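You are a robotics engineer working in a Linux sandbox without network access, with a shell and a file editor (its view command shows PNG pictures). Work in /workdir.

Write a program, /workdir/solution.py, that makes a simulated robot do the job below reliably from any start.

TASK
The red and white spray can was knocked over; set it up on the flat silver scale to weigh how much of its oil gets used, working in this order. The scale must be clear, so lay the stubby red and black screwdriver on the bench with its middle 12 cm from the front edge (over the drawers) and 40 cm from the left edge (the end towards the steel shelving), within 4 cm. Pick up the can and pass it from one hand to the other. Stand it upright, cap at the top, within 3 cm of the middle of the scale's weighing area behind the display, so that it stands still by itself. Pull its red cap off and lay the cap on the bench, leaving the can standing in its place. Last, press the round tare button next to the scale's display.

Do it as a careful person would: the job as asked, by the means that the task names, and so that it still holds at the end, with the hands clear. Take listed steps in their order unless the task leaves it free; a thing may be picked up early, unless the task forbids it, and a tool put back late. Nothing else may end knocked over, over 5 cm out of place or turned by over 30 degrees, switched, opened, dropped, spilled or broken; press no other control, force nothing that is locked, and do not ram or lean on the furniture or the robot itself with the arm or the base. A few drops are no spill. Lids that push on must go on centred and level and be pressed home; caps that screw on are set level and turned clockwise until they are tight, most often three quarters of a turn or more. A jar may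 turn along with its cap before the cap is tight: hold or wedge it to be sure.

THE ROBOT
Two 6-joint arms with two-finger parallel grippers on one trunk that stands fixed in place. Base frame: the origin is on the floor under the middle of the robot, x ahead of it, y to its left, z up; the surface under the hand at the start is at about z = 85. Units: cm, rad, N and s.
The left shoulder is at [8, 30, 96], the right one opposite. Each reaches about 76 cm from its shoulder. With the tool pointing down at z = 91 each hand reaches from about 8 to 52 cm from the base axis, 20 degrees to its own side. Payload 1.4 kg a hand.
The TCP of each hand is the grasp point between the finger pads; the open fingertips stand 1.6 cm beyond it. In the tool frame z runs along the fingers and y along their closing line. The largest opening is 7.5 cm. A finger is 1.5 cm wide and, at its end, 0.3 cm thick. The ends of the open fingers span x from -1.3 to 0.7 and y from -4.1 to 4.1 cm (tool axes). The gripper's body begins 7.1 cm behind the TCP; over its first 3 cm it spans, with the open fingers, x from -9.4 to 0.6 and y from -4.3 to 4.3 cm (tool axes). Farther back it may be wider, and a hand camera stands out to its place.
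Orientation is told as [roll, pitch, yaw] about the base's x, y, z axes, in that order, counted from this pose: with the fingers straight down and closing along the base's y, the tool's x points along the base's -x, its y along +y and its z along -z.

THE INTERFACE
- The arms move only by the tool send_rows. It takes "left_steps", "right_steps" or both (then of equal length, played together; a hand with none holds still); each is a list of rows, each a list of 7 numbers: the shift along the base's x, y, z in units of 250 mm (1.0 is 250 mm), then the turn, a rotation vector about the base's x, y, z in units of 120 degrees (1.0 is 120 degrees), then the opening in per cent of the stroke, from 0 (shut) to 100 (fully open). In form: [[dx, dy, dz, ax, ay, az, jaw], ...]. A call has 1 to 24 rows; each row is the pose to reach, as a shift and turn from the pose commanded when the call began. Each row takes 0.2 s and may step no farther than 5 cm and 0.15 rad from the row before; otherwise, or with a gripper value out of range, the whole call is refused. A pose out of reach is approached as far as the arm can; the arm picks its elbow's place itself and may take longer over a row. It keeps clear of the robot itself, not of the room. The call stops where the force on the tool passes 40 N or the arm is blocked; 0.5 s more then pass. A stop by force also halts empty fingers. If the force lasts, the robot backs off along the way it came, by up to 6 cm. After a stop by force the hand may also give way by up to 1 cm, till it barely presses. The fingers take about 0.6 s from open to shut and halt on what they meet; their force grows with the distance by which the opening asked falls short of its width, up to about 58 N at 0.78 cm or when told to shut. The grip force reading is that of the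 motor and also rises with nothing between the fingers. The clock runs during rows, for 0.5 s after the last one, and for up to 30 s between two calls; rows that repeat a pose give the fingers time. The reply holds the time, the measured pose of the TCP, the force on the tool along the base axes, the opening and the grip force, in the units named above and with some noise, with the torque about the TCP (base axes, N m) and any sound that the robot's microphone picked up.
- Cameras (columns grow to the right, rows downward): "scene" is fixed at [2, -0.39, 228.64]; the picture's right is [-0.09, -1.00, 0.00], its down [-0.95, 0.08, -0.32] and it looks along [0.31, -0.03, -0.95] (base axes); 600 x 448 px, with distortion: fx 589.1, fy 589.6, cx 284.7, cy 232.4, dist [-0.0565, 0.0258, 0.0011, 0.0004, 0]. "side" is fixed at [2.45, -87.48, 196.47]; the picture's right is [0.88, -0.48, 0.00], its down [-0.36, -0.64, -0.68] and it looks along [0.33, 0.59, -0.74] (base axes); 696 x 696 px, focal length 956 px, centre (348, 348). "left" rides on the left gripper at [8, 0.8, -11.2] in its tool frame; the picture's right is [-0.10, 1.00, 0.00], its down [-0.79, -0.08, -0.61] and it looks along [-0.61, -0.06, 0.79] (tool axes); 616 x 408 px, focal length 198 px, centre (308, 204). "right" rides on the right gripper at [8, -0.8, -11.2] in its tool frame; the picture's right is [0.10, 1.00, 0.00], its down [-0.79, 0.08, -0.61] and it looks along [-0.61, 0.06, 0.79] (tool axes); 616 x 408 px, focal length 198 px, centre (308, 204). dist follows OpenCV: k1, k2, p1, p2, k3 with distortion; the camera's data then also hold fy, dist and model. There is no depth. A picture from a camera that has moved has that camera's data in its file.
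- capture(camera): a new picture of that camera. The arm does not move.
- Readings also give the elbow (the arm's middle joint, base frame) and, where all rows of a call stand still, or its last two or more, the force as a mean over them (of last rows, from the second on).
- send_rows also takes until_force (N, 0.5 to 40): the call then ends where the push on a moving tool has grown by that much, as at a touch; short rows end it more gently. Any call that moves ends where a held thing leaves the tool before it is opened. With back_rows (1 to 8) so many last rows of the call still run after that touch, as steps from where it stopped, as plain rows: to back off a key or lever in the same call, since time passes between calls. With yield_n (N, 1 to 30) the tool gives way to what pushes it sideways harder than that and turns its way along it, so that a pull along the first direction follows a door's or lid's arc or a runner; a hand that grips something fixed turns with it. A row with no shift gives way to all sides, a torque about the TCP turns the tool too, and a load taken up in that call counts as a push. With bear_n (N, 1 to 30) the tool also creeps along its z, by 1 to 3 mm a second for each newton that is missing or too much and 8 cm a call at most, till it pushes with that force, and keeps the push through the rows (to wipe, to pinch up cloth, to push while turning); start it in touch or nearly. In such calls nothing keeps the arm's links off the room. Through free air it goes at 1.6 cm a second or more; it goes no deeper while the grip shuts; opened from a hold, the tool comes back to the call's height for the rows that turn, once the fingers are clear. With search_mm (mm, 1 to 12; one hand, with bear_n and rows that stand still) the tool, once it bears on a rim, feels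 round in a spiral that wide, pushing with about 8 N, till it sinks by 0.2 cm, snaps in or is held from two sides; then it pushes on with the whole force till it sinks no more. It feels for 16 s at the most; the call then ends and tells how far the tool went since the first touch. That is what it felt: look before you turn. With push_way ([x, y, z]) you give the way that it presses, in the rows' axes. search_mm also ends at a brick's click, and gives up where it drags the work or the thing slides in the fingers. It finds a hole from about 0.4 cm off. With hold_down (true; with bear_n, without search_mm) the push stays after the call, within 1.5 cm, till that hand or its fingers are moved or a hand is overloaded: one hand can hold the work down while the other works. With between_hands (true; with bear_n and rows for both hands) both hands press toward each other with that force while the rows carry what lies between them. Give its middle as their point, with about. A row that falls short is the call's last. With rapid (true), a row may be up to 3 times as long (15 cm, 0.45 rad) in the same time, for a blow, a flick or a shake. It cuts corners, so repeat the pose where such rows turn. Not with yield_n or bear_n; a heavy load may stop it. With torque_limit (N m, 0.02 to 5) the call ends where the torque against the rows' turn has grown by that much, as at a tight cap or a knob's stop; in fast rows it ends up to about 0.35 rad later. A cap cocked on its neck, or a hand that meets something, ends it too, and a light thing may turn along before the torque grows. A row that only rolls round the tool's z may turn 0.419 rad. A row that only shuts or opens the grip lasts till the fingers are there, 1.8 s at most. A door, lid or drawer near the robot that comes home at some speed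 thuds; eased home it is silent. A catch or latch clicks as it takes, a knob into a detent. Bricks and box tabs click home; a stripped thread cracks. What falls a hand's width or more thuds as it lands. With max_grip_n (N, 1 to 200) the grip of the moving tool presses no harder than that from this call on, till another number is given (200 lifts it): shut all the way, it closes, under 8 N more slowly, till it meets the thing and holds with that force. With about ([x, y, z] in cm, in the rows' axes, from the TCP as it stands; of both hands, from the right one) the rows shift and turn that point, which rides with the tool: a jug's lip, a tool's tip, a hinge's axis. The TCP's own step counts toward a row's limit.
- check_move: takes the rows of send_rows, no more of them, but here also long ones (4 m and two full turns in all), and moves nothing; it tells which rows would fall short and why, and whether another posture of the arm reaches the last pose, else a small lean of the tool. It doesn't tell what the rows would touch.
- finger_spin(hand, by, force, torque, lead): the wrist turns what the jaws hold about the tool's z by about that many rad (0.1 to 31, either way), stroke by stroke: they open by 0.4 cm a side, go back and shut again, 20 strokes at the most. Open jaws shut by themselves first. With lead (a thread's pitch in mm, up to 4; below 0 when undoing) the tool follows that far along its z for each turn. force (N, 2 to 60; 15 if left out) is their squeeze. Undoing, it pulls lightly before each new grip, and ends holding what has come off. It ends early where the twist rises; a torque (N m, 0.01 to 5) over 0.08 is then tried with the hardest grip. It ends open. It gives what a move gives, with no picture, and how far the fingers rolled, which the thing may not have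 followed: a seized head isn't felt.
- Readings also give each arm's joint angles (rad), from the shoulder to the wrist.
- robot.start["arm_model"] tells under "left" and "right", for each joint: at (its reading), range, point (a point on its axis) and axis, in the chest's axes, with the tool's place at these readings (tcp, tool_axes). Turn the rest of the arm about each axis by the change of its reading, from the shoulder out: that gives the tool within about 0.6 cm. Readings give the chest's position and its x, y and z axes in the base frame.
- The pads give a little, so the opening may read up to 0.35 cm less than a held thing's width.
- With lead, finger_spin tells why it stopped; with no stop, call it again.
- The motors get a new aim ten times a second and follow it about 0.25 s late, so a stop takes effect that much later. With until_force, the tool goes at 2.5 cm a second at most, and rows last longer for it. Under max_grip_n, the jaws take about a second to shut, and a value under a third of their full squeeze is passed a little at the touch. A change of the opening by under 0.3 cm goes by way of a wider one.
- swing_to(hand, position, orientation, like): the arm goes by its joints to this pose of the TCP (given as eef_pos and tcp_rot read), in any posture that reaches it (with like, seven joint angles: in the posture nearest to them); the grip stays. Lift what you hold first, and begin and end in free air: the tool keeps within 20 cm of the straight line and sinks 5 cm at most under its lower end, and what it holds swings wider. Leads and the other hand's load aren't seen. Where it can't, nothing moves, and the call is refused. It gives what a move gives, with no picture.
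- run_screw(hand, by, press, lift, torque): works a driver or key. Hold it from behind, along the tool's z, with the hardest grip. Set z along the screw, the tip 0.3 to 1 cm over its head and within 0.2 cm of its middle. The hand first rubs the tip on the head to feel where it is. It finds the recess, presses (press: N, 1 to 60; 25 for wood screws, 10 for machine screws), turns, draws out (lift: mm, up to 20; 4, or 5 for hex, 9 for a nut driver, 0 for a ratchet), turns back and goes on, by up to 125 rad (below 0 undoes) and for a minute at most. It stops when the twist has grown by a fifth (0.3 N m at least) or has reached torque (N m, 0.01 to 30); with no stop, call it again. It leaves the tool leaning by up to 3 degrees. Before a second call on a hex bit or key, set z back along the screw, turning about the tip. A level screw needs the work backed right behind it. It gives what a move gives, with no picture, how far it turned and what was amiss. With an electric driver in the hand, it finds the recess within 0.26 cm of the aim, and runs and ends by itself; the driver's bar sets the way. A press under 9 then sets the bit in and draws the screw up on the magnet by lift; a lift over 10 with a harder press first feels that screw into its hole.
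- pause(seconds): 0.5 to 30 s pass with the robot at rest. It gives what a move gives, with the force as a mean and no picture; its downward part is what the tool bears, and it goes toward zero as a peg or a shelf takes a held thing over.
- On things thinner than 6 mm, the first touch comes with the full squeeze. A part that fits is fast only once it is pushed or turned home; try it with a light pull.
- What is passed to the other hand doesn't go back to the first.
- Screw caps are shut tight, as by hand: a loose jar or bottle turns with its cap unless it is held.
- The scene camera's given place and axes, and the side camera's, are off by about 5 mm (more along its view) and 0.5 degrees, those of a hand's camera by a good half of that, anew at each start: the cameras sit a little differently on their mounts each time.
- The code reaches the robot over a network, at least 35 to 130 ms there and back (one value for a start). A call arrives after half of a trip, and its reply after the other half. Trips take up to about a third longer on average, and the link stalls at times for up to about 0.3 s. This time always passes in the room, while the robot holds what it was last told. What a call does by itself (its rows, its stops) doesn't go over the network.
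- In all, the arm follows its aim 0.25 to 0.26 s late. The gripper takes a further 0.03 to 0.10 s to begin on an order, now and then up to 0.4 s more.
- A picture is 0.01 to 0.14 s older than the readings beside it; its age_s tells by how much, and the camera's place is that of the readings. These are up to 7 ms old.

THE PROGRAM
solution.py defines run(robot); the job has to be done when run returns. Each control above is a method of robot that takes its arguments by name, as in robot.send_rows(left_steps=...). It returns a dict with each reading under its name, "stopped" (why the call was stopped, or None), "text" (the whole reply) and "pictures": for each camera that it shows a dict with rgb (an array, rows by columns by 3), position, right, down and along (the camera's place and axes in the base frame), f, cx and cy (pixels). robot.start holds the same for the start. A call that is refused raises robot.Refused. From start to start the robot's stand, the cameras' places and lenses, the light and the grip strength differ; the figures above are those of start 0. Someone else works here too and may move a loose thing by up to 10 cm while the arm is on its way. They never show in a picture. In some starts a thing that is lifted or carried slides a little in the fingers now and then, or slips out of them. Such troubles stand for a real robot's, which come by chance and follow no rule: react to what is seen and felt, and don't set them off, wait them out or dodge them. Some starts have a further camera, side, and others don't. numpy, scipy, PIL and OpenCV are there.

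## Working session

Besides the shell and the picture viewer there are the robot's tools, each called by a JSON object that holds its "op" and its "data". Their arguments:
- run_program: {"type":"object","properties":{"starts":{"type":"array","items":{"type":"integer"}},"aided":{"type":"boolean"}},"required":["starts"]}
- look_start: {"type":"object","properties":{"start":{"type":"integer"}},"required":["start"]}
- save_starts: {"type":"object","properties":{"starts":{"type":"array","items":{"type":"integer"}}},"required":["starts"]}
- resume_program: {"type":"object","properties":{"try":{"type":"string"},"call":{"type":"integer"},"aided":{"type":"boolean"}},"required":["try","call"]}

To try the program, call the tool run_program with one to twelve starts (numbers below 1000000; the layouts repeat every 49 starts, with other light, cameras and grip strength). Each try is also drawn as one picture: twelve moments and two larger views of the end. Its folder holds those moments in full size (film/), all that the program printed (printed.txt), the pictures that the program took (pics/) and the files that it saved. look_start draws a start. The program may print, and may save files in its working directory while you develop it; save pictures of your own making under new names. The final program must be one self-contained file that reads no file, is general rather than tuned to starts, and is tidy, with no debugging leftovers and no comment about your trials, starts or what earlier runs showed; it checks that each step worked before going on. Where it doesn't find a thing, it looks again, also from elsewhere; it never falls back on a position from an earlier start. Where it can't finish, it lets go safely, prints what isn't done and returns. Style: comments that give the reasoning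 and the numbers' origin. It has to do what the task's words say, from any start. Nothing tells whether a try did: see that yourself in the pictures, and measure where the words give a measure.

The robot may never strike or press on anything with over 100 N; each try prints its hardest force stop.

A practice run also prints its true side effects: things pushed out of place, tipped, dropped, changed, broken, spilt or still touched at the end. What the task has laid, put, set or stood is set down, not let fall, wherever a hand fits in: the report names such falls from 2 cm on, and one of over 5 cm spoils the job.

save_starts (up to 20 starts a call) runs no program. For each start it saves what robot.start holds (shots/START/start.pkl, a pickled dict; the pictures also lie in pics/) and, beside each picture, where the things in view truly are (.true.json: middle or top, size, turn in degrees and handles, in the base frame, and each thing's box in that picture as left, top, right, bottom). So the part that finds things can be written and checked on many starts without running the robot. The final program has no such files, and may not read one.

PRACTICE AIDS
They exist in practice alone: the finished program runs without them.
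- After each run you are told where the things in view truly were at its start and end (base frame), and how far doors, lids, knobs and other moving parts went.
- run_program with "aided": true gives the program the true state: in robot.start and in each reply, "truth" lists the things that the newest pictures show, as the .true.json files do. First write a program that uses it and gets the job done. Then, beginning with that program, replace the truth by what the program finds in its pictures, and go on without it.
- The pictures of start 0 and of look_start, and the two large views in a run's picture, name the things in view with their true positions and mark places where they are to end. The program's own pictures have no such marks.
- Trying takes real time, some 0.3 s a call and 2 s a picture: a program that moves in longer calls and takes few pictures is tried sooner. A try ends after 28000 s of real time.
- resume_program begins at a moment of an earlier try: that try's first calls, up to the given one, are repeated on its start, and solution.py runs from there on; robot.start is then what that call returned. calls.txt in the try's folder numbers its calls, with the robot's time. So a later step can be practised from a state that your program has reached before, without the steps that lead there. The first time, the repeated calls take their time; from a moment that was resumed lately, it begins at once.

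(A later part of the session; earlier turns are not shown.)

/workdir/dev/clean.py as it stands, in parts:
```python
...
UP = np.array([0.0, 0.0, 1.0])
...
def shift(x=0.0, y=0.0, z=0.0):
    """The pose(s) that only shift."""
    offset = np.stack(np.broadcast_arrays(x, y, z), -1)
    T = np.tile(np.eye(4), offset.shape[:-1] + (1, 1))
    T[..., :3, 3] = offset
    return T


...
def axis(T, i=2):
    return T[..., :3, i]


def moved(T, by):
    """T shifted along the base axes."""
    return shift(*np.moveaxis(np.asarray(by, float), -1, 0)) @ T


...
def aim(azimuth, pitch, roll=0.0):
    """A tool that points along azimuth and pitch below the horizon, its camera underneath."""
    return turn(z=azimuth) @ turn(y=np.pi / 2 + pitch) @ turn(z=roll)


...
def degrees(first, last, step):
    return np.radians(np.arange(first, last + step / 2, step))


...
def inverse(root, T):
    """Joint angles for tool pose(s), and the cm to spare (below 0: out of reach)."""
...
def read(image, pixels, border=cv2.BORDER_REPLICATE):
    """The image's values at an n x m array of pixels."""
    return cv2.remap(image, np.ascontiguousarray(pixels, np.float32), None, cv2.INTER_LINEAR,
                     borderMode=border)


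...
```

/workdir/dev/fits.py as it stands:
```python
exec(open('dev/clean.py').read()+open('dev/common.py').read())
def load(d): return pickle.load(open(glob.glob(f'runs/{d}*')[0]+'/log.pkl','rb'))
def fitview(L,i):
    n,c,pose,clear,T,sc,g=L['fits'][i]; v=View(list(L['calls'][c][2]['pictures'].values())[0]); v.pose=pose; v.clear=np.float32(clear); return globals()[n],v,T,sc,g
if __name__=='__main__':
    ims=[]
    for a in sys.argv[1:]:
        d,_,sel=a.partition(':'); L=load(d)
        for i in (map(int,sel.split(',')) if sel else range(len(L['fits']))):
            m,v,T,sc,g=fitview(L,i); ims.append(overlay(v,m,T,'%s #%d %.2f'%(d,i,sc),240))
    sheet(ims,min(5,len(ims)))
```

```bash
cd /workdir; python dev/fits.py 010; grep -v ' \.move\| \.look' runs/010_start0/trace.txt | sed -n '9,200p' | cut -c1-165 | tr -s ' '
```

```text
 14 ===== clear_scale
 15 FIT#3 screwdriver 0.56 [58. 4.5 88.5] az-94 p-0 search true [57.8, 0.0, 88.4] tilt 0 est-true [-0.17 -0.2 0.13]
 16 l travel [ 57.6 2.8 101.8] az-69 p35 err [-0.13 0.03 -0.1 ] [-0.3 -0. 0. ] sp2.0 w 7.51
 17 l jaws 6.0 6.02 0.2 [ 57.8 2.8 102.1] az-69 p35
 18 FIT#4 screwdriver 0.46 [58. 4.6 88.6] az-94 p1 moved [0.02 0.08 0.03] true [57.8, 0.0, 88.4] tilt 0 est-true [-0.13 -0.13 0.11]
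 21 FIT#5 screwdriver 0.46 [58. 4.2 88.5] az-93 p2 moved [ 0.04 -0.4 -0.17] true [57.8, 0.0, 88.4] tilt 0 est-true [-0.07 -0.53 -0.07]
 23 l settle [57.6 2.5 96. ] az-67 p37 err [-0.11 0. -0.02] [ 0.1 0.1 -0. ] sp4.4 w 6.02
 25 l settle [57.6 2.5 88.7] az-67 p37 err [-0.04 -0.02 -0.12] [ 0. 0.2 -0.2] sp6.8 w 6.02
 26 l jaws 0.0 3.87 58.0 [57.6 2.5 88.8] az-67 p37
 28 FIT#6 screwdriver 0.86 [57.7 3. 97.8] az-72 p-6 moved [ 0.34 -0.93 0.34] true [57.9, -0.2, 97.7] tilt 1 est-true [ 1.31 -1.27 0.59]
 28 l tool in load [-0.2 -0.1 0.5] az1 p-47
 29 l travel [40.8 18.1 89.9] az26 p43 err [ 0.08 -0.03 -0. ] [0.2 0.2 0.1] sp8.7 w 3.85
 30 FIT#7 screwdriver 0.85 [40.4 18. 89.5] az24 p1 moved [ 0.15 0.1 -0.18] true [43.2, 18.5, 89.5] tilt 7 est-true [ 1.51 1.5 -0.08]
 30 l tool in load [-0.4 -0.1 0.3] az1 p-48
 31 l settle [40.6 18. 88.3] az26 p42 err [ 0.15 0.03 -0.06] [0. 0.1 0.1] sp8.2 w 3.85
 33 l push [-0. -0. -2.2] at [40.44 18.05 86.88] p42.5 F [0.2, 0.6, 3.9] w 3.85
 33 l set_down [40.6 18. 87.1] az26 p42 err [0.27 0.1 0.03] [-0.2 0.3 0.3] sp8.0 w 3.85
 34 l relax [40.5 18. 87. ] az26 p42
 35 l jaws 5.5 5.48 0.0 [40.5 18.1 87. ] az26 p42
 37 FIT#8 screwdriver 0.55 [38.6 16.7 86.5] az14 p1 moved [-1.49 -1.75 -0.22] true [43.1, 17.6, 86.6] tilt 22 est-true [ 0.14 0.22 -0.18]
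 38 l travel [ 31. 40. 105.] az20 p60 err [-0.14 0.03 -0.04] [-0.2 -0.6 0.1] sp4.6 w 5.48
 38 ===== pick_can
 39 FIT#9 can 0.71 [ 55.3 -25.9 88.3] az-60 p-0 search true [59.4, -32.6, 88.3] tilt 90 est-true [-0.06 -0.3 0. ]
 40 r travel [ 55. -27.3 95.5] az-44 p64 err [-0.03 -0.13 -0.02] [ 0.2 -0.1 -0.1] sp3.7 w 7.48
 41 r jaws 7.5 7.48 0.1 [ 54.9 -27.4 95.5] az-45 p64
 42 FIT#10 can 0.63 [ 55.9 -26.2 88.1] az-60 p-1 moved [ 0.59 -0.31 -0.05] true [59.4, -32.6, 88.3] tilt 90 est-true [ 0.53 -0.61 -0.06]
 45 FIT#11 can 0.60 [ 56. -26.3 88.2] az-61 p-1 moved [ 0.01 -0.2 0.06] true [59.4, -32.6, 88.3] tilt 90 est-true [ 0.54 -0.81 0. ]
 46 r settle [ 56.8 -28.8 92.3] az-45 p63 err [ 0.05 0.06 -0.04] [-0.1 0.1 -0. ] sp4.2 w 7.48
 47 r settle [ 58.2 -30.3 88.3] az-45 p63 err [-0.01 -0.02 -0.18] [ 0. -0.1 0.1] sp4.5 w 7.48
 48 r jaws 0.0 6.56 57.5 [ 58.1 -30.2 88.4] az-45 p63
 50 FIT#12 can 0.54 [ 53.7 -23.9 93.2] az-60 p0 moved [-0.33 0.58 0.08] true [57.5, -31.0, 92.9] tilt 90 est-true [0.23 0.04 0.25]
 50 r tool in load [ 0. -0. 5.1] az0 p-25
 50 ===== hand_over
 52 r travel [ 46. 1.9 101.7] az72 p-5 err [ 0.55 0.13 -0.16] [-0. 0.8 0.9] sp4.6 w 6.56
 55 r settle [ 46. 1.9 101.7] az72 p-5 err [ 0.12 -0.02 -0.02] [0. 0.1 0.4] sp4.6 w 6.56
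 56 FIT#13 can 0.52 [45.9 0.2 97.3] az88 p-68 moved [-0.01 0.32 0.36] true [45.6, 2.7, 104.2] tilt 23 est-true [0.47 0.62 0.56]
 56 r tool in load [-0.1 -0.1 4.6] az0 p-26
 57 l travel [ 43.4 11.7 105.9] az-70 p-9 err [ 0.13 -0. -0. ] [-0. 0.2 -0.3] sp2.1 w 5.48
 58 l jaws 7.5 7.46 0.1 [ 43.4 11.6 105.8] az-70 p-8
 59 FIT#14 can 0.68 [45.4 -0.3 96.7] az85 p-68 moved [-0.42 -0.66 -0.56] true [45.6, 2.7, 104.3] tilt 23 est-true [ 0.04 -0.04 -0.11]
 62 FIT#15 can 0.64 [45.5 -0.4 96.7] az86 p-68 moved [ 0.02 -0.02 0.06] true [45.6, 2.7, 104.4] tilt 23 est-true [ 0.06 -0.06 -0.14]
 63 l settle [ 44.2 7.7 105.9] az-70 p-8 err [-0.16 -0.01 0. ] [ 0.2 -0.1 0.2] sp3.3 w 7.46
 64 l settle [ 45.7 3.6 106.6] az-70 p-8 err [ 0.09 -0. -0.03] [ 0.2 -0.3 0. ] sp4.3 w 7.46
 65 l jaws 0.0 6.53 58.0 [ 45.7 3.4 106.3] az-70 p-8
 67 r relax [ 46.2 1.9 101.8] az72 p-5
 68 r jaws 8.2 7.49 0.2 [ 46.2 1.9 101.8] az72 p-5
 70 r travel [ 31. -40. 105.] az-20 p60 err [-0.05 -0.04 -0.16] [ 0. -0.5 -0.1] sp4.5 w 7.49
 71 FIT#16 can 0.52 [45.6 -0.5 97. ] az88 p-68 moved [ 0.06 -0.04 0.1 ] true [45.6, 2.7, 104.5] tilt 22 est-true [ 0.13 -0.2 -0.03]
 71 l tool in load [-0.1 -0. 10.2] az-0 p12
 71 ===== stand_can
 72 l travel [ 59.7 0. 100. ] az-58 p12 err [ 0.4 -0.18 -0.1 ] [ 0.1 0.3 -0.2] sp8.9 w 6.52
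 73 FIT#17 can 0.54 [59.4 0.1 89.5] az-30 p-89 moved [ 0.01 -0. 0.03] true [59.4, 0.3, 97.4] tilt 0 est-true [ 0.11 -0.27 0.17]
 73 l tool in load [-0.1 -0. 10.2] az-0 p12
 74 l settle [59.7 0. 98.2] az-58 p12 err [ 0.09 -0.05 -0.05] [ 0.1 0.7 -0.4] sp8.9 w 6.52
 76 l push [-0. -0. -0.4] at [59.63 0.1 96.97] p12.4 F [1.6, 0.4, 4.6] w 6.52
 76 l set_down [59.7 0. 97. ] az-58 p12 err [ 0. -0.02 -0.1 ] [ 0. 0.4 -0.3] sp8.9 w 6.52
 77 l relax [59.7 0.1 97. ] az-58 p12
 78 l jaws 8.1 7.51 0.0 [59.7 0.1 97. ] az-58 p12
 80 FIT#18 can 0.69 [59.7 0.3 86.9] az125 p-90 moved [-0.05 0.33 0.08] true [59.6, 0.1, 94.9] tilt 0 est-true [0.11 0.2 0.08]
 80 ===== uncap
 81 l travel [56. 7.5 96.5] az-63 p14 err [-0.02 0.01 -0.02] [-0.1 -0.1 0.1] sp6.8 w 7.51
 82 l jaws 7.5 7.51 0.1 [56. 7.5 96.5] az-62 p14
 83 FIT#19 can 0.66 [59.7 0.2 86.8] az57 p-90 moved [-0.04 -0.04 -0.07] true [59.6, 0.1, 94.9] tilt 0 est-true [0.09 0.14 0.01]
 86 FIT#20 can 0.63 [59.5 -0. 86.8] az70 p-90 moved [-0.12 -0.2 0. ] true [59.6, 0.1, 94.9] tilt 0 est-true [-0.04 -0.06 0.01]
 87 l settle [57.4 4.2 95.6] az-63 p14 err [-0.02 0.01 0.04] [-0.1 0.1 0. ] sp7.3 w 7.51
 88 l settle [59.4 0.4 94.5] az-63 p14 err [-0.15 -0.05 -0.1 ] [ 0. -0.2 0.3] sp8.0 w 7.51
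 89 l jaws 0.0 6.54 57.8 [59.4 0.4 94.6] az-63 p14
 90 r travel [ 56. -6.2 105.6] az60 p20 err [ 0.04 -0.06 -0.06] [ 0.2 0.1 -0.1] sp8.4 w 7.49
 91 r jaws 7.5 7.49 0.0 [ 56. -6.3 105.6] az60 p20
 92 FIT#21 can 0.70 [59.7 0.4 86.6] az126 p-90 moved [-0.01 0.11 -0.28] true [59.6, 0.1, 94.9] tilt 0 est-true [ 0.11 0.29 -0.2 ]
 95 FIT#22 can 0.70 [59.7 0.4 86.7] az112 p-90 moved [ 0.01 -0.02 0.05] true [59.6, 0.1, 94.9] tilt 0 est-true [ 0.13 0.27 -0.15]
 96 r settle [ 57.6 -3.3 104.2] az60 p20 err [0.11 0.02 0.03] [-0.1 -0. 0.1] sp7.7 w 7.49
100 r settle [ 59.7 0.4 102.7] az60 p20 err [-0.12 -0.17 -0.14] [ 0.3 -0.1 -0.1] sp5.7 w 7.48
101 r jaws 0.0 6.41 57.9 [ 59.7 0.3 102.8] az60 p20
102 l relax [59.5 0.4 94.7] az-63 p14
103 r relax [ 59.8 0.2 102.8] az60 p20
104 l push [-0. -0. -4.] at [59.43 0.43 94.44] p13.7 F [2.3, -0.8, 6.6] w 6.54
105 r push [0. 0. 4.] at [ 59.77 0.25 103.05] p19.6 F [6.0, 1.7, -4.4] w 6.41
106 l push [-0. -0. -6.] at [59.42 0.46 94.35] p13.9 F [-0.3, -0.5, 7.8] w 6.54
107 r push [0. 0. 6.] at [ 59.79 0.22 103.09] p19.5 F [-4.1, -1.4, -9.1] w 6.42
108 TEXT ['heard: pop']
108 l push [-0. -0. -8.] at [59.45 0.48 94.28] p13.9 F [1.0, -1.1, 10.1] w 6.54
109 r push [0. 0. 8.] at [ 60.68 1.07 110.28] p9.5 F [1.2, 0.4, -2.8] w 6.42
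111 l push [0. 0. 0.] at [59.5 0.51 94.64] p13.4 F [-0.5, -0.4, 1.1] w 6.54
112 l relax [59.5 0.5 94.7] az-62 p13
113 l jaws 8.1 7.5 0.0 [59.5 0.5 94.7] az-62 p13
115 l travel [ 31. 40. 105.] az20 p60 err [ 0.01 -0.12 -0.01] [ 0.2 -0.4 0. ] sp4.6 w 7.5
115 ===== lay_cap
116 r travel [ 39.9 -24.5 91.9] az-30 p35 err [ 0. 0.02 -0.02] [-0.2 -0.2 0.1] sp6.6 w 6.42
117 FIT#23 cap 0.82 [ 39.5 -24.2 88.8] az-32 p-77 moved [ 0.18 -0.1 0.01] true [39.7, -24.5, 90.9] tilt 14 est-true [0.23 0.05 0.17]
117 r tool in load [-0.2 0. 3.1] az-0 p22
119 r settle [ 39.8 -24.4 90. ] az-30 p37 err [ 0.04 -0.03 0.04] [ 0.1 0.2 -0. ] sp6.5 w 6.42
121 r push [-0. -0. -2.9] at [ 39.78 -24.36 88.94] p36.9 F [-2.1, 0.0, 4.9] w 6.42
121 r set_down [ 39.8 -24.4 88.8] az-30 p37 err [-0.08 0.02 -0.04] [-0.2 -0. 0.5] sp6.2 w 6.42
122 r relax [ 39.8 -24.3 89. ] az-30 p37
123 r jaws 8.0 7.5 0.0 [ 39.8 -24.4 89. ] az-30 p37
125 FIT#24 cap 0.79 [ 38.9 -24.1 85.3] az1 p-88 moved [-0.81 0.23 -0.49] true [38.6, -24.2, 87.3] tilt 0 est-true [0.34 0.06 0.26]
126 r travel [ 31. -40. 105.] az-20 p60 err [-0.01 0.03 -0.13] [ 0.2 -0.4 0.1] sp4.5 w 7.5
126 ===== tare
127 l travel [45. -1.9 93.6] az-40 p45 err [-0.1 -0. 0.05] [-0.2 -0.1 -0.3] sp12.6 w 7.5
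128 FIT#25 scale 0.49 [57.9 -0.1 86.8] az-107 p-90 moved [-0.1 -0.11 0.03] 
129 l jaws 0.0 0.01 41.7 [45.1 -2. 93.6] az-40 p45
130 l settle [48.7 -5.2 90.1] az-40 p45 err [-0.18 -0.04 0.01] [ 0.1 -0.4 -0. ] sp9.7 w 0.01
133 TEXT ['heard: click']
133 l push [-0. -0. -3.] at [48.68 -5.18 88.48] p45.1 F [-1.7, 1.7, 3.0] w 0.01
135 l push [-0. -0. -6.] at [48.62 -5.18 88.36] p45.2 F [-0.2, -0.5, 7.4] w 0.01
137 l push [-0. -0. -9.] at [48.63 -5.08 88.27] p45.5 F [0.0, -0.7, 9.3] w 0.01
139 l push [0. 0. 0.] at [48.71 -5.24 88.56] p44.9 F [-1.2, 1.6, 1.8] w 0.01
142 l jaws 7.5 7.51 0.1 [44.8 -1.9 93.3] az-40 p46
144 l travel [ 31. 40. 105.] az20 p60 err [ 0.05 -0.04 -0.03] [ 0.1 -0.1 0.1] sp4.6 w 7.51
144 cpu 13
```

View /workdir/v/a.png

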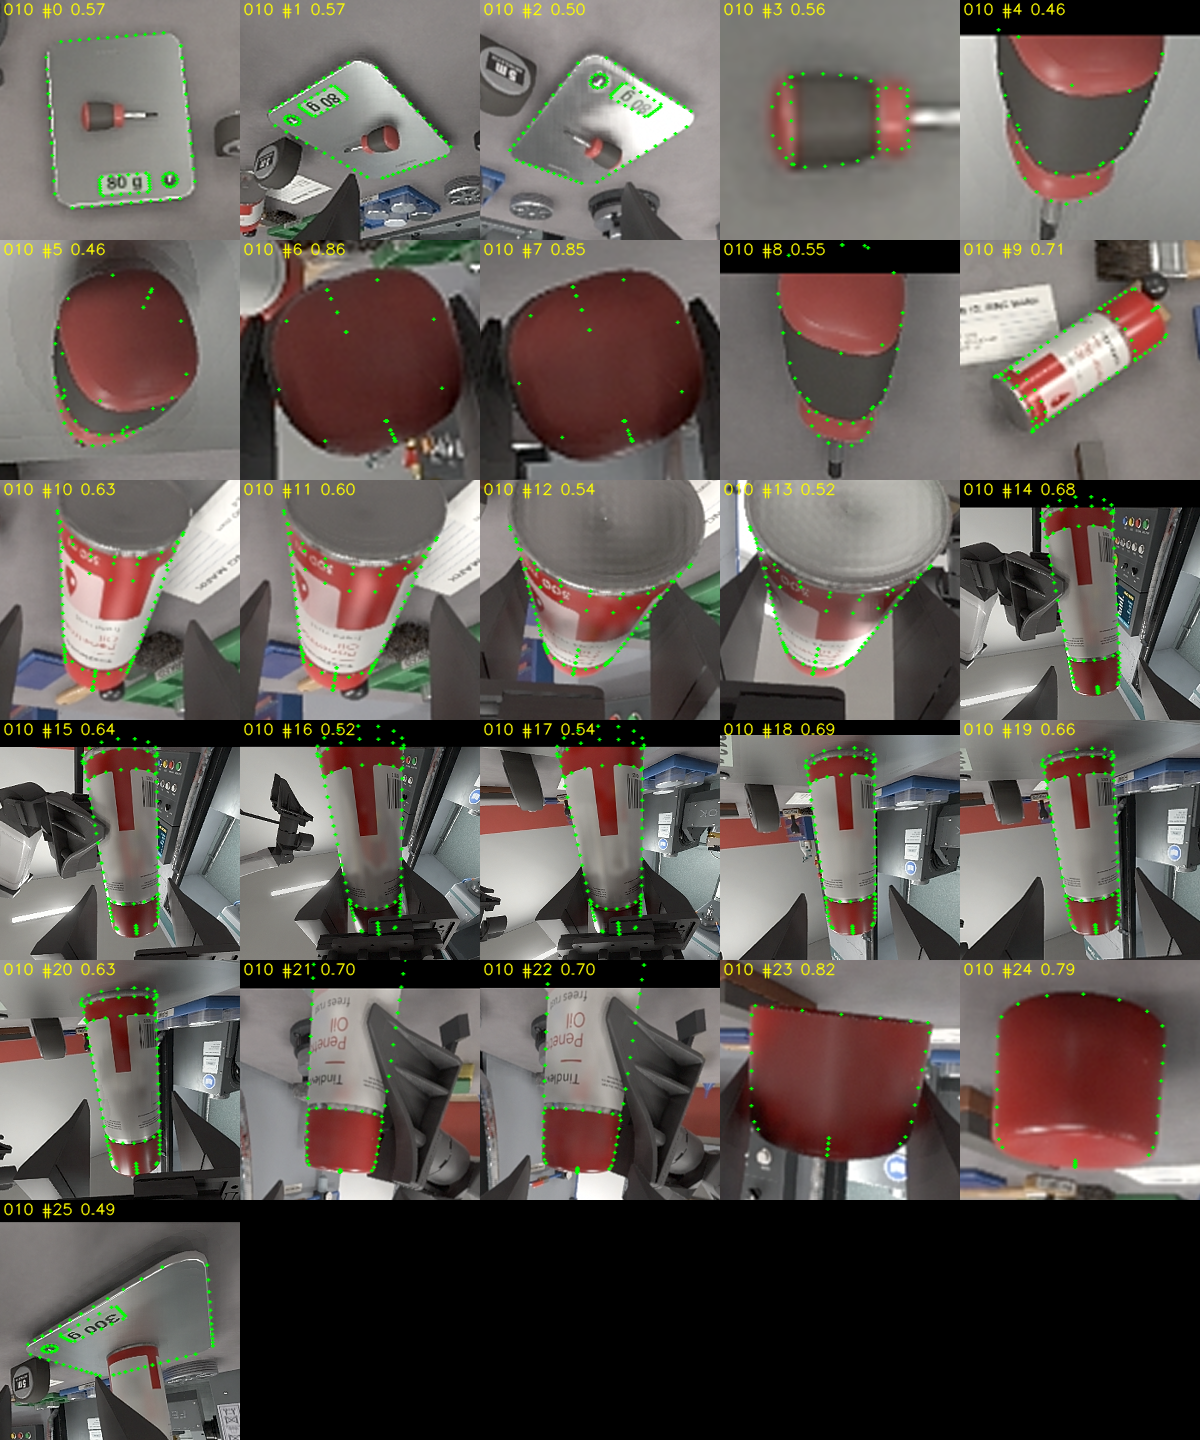

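```bash
cd /workdir; cat > dev/t6.py <<'E'
exec(open('dev/clean.py').read()+open('dev/common.py').read())
for o in ((0,0),(5,-5),(0,-10),(-5,-5),(0,-5)):
  print(o)
  for root in ((6,30),):
    for p in (35,40,45,50,55,60,65):
        row=[]
        for sk in (0,5,10,15,20,25):
            G=moved(aim(np.radians(-90+sk),np.radians(p),np.radians([0,10,-10])),[57.8+o[0],2.45+o[1],88.4])@shift(.1,0,-.7)
            sp=np.minimum(inverse(root,G)[1],inverse(root,moved(G,10*UP))[1]); row.append('/'.join('%4.1f'%x if x>0 else '  - ' for x in sp))
        if any('.' in r for r in row): print('  p',p,' | '.join(row))
E
python dev/t6.py; python - <<'E'
import pickle
L=pickle.load(open('/workdir/runs/010_start0/log.pkl','rb')); print([k for k in L['calls'][107][2] if not k.startswith(('left','right'))], L['calls'][107][2].get('heard'))
E
```

```text
(0, 0)
  p 35   - /  - /  -  |   - /  - /  -  |  0.5/ 1.1/  -  |  1.8/ 2.5/ 1.3 |  3.0/ 3.6/ 2.5 |  4.1/ 4.7/ 3.7
  p 40   - /  - /  -  |   - /  - /  -  |   - /  - /  -  |  0.3/ 0.9/  -  |  1.4/ 1.9/ 0.9 |  2.3/ 2.9/ 1.9
  p 45   - /  - /  -  |   - /  - /  -  |   - /  - /  -  |   - /  - /  -  |   - / 0.3/  -  |  0.5/ 1.1/ 0.1
(5, -5)
(0, -10)
  p 35   - /  - /  -  |   - /  - /  -  |   - /  - /  -  |   - /  - /  -  |   - / 0.5/  -  |  0.8/ 1.3/ 0.4
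(-5, -5)
  p 35  0.9/ 1.6/ 0.3 |  2.4/ 3.1/ 1.8 |  3.7/ 4.4/ 3.2 |  4.9/ 5.5/ 4.4 |  5.9/ 6.5/ 5.5 |  6.8/ 7.3/ 6.4
  p 40   - / 0.3/  -  |  0.9/ 1.6/ 0.4 |  2.1/ 2.7/ 1.6 |  3.2/ 3.7/ 2.7 |  4.1/ 4.6/ 3.7 |  4.9/ 5.4/ 4.5
  p 45   - /  - /  -  |   - / 0.1/  -  |  0.5/ 1.1/ 0.0 |  1.5/ 2.0/ 1.0 |  2.3/ 2.8/ 1.9 |  3.0/ 3.5/ 2.6
  p 50   - /  - /  -  |   - /  - /  -  |   - /  - /  -  |   - / 0.3/  -  |  0.5/ 1.0/ 0.1 |  1.1/ 1.5/ 0.7
(0, -5)
  p 35   - /  - /  -  |   - /  - /  -  |   - / 0.1/  -  |  0.6/ 1.3/ 0.1 |  1.7/ 2.3/ 1.3 |  2.7/ 3.2/ 2.3
  p 40   - /  - /  -  |   - /  - /  -  |   - /  - /  -  |   - /  - /  -  |   - / 0.5/  -  |  0.8/ 1.3/ 0.4
['stopped', 'text', 'clock', 'chest position', 'chest axes', 'heard', 'truth', 'pictures'] pop
```

```bash
cd /workdir; cat > dev/t6.py <<'E'
exec(open('dev/clean.py').read()+open('dev/common.py').read())
for o in ((5,-5),(0,-10),(0,0)):
  for root,s in (((6,30),1),((6,-30),-1)):
    print(o,root,'cols skew 0..35; grip/up3/back6+up6, roll 10')
    for p in (35,40,45,50,55,60):
        row=[]
        for sk in (0,10,15,20,25,30,35):
            G=moved(aim(np.radians(s*(-90+sk)),np.radians(p),np.radians(s*10)),[57.8+o[0],2.45+o[1],88.4])@shift(.1,0,-.7)
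            sp=inverse(root,np.array([G,moved(G,3*UP),moved(G@shift(z=-6),6*UP)]))[1]; row.append('/'.join('%3.1f'%x if x>0 else ' - ' for x in sp))
        if any('.' in r for r in row): print('  p',p,' | '.join(row))
G=aim(np.radians(-65),np.radians(40),np.radians(10)); print(np.degrees(np.arcsin(axis(G,1))))
E
python dev/t6.py
```

```text
(5, -5) (6, 30) cols skew 0..35; grip/up3/back6+up6, roll 10
  p 35  - / - / -  |  - / - / -  |  - / - / -  | 1.1/0.3/0.9 | 2.1/1.3/2.2 | 2.9/2.1/3.4 | 3.6/2.8/4.4
  p 40  - / - / -  |  - / - / -  |  - / - / -  |  - / - / -  | 0.4/ - /0.1 | 1.2/0.4/1.2 | 1.8/1.0/2.1
(5, -5) (6, -30) cols skew 0..35; grip/up3/back6+up6, roll 10
  p 35  - / - / -  |  - / - / -  | 1.2/0.5/0.0 | 2.5/1.7/1.7 | 3.6/2.8/3.2 | 4.5/3.7/4.6 | 5.3/4.5/5.7
  p 40  - / - / -  |  - / - / -  |  - / - / -  | 1.0/0.2/ -  | 2.0/1.1/1.2 | 2.8/2.0/2.4 | 3.6/2.7/3.4
  p 45  - / - / -  |  - / - / -  |  - / - / -  |  - / - / -  | 0.4/ - / -  | 1.1/0.2/0.2 | 1.8/0.9/1.1
(0, -10) (6, 30) cols skew 0..35; grip/up3/back6+up6, roll 10
  p 35  - / - / -  | 1.7/0.9/1.0 | 2.7/2.0/2.5 | 3.7/2.9/3.8 | 4.5/3.7/5.0 | 5.1/4.4/5.9 | 5.6/4.9/6.7
  p 40  - / - / -  | 0.2/ - / -  | 1.2/0.3/0.5 | 2.0/1.2/1.7 | 2.7/1.9/2.7 | 3.3/2.5/3.5 | 3.8/3.0/4.2
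  p 45  - / - / -  |  - / - / -  |  - / - / -  | 0.3/ - / -  | 0.9/0.1/0.4 | 1.5/0.6/1.1 | 1.9/1.0/1.7
(0, -10) (6, -30) cols skew 0..35; grip/up3/back6+up6, roll 10
  p 35 1.8/1.0/ -  | 5.3/4.4/2.7 | 6.8/5.9/4.7 | 7.9/7.3/6.5 | 8.5/8.5/8.0 | 9.2/9.2/8.7 | 10.0/10.0/9.5
  p 40 1.2/0.3/ -  | 4.2/3.2/1.4 | 5.5/4.6/3.1 | 6.7/5.8/4.7 | 7.8/6.9/6.2 | 8.8/7.8/7.5 | 9.6/8.6/8.6
  p 45 0.5/ - / -  | 3.1/2.1/0.1 | 4.2/3.2/1.6 | 5.3/4.3/3.0 | 6.2/5.2/4.2 | 7.1/6.1/5.4 | 7.8/6.8/6.4
  p 50  - / - / -  | 1.9/0.9/ -  | 2.9/1.9/0.0 | 3.8/2.8/1.2 | 4.6/3.6/2.3 | 5.3/4.3/3.2 | 6.0/4.9/4.1
  p 55  - / - / -  | 0.8/ - / -  | 1.6/0.6/ -  | 2.3/1.3/ -  | 3.0/2.0/0.3 | 3.6/2.5/1.1 | 4.1/3.0/1.8
  p 60  - / - / -  |  - / - / -  | 0.3/ - / -  | 0.9/ - / -  | 1.4/0.3/ -  | 1.8/0.8/ -  | 2.2/1.2/ - 
(0, 0) (6, 30) cols skew 0..35; grip/up3/back6+up6, roll 10
  p 35 1.4/0.6/ -  | 4.6/3.8/2.7 | 6.0/5.1/4.5 | 7.2/6.3/6.2 | 8.2/7.4/7.7 | 9.1/8.3/8.9 | 9.9/9.0/10.0
  p 40 0.5/ - / -  | 3.3/2.4/1.1 | 4.6/3.6/2.8 | 5.6/4.7/4.2 | 6.6/5.7/5.5 | 7.4/6.5/6.7 | 8.1/7.2/7.7
  p 45  - / - / -  | 2.1/1.1/ -  | 3.1/2.2/1.0 | 4.1/3.1/2.3 | 4.9/3.9/3.4 | 5.6/4.7/4.4 | 6.2/5.3/5.3
  p 50  - / - / -  | 0.8/ - / -  | 1.7/0.7/ -  | 2.5/1.5/0.3 | 3.2/2.2/1.3 | 3.8/2.8/2.1 | 4.3/3.3/2.9
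  p 55  - / - / -  |  - / - / -  | 0.2/ - / -  | 0.9/ - / -  | 1.5/0.4/ -  | 2.0/1.0/ -  | 2.4/1.4/0.5
  p 60  - / - / -  |  - / - / -  |  - / - / -  |  - / - / -  |  - / - / -  | 0.1/ - / -  | 0.4/ - / - 
(0, 0) (6, -30) cols skew 0..35; grip/up3/back6+up6, roll 10
  p 35 0.5/ - / -  | 3.4/2.6/2.1 | 4.6/3.8/3.8 | 5.7/4.9/5.3 | 6.6/5.8/6.6 | 7.4/6.6/7.7 | 8.0/7.2/8.6
  p 40  - / - / -  | 2.0/1.2/0.4 | 3.1/2.3/1.9 | 4.1/3.2/3.2 | 4.9/4.1/4.4 | 5.6/4.8/5.4 | 6.2/5.3/6.2
  p 45  - / - / -  | 0.6/ - / -  | 1.6/0.7/ -  | 2.4/1.5/1.1 | 3.2/2.3/2.1 | 3.8/2.9/3.0 | 4.3/3.4/3.8
  p 50  - / - / -  |  - / - / -  | 0.0/ - / -  | 0.7/ - / -  | 1.4/0.4/ -  | 1.9/1.0/0.6 | 2.3/1.4/1.3
  p 55  - / - / -  |  - / - / -  |  - / - / -  |  - / - / -  |  - / - / -  |  - / - / -  | 0.3/ - / - 
[70.   18.36  7.64]
```

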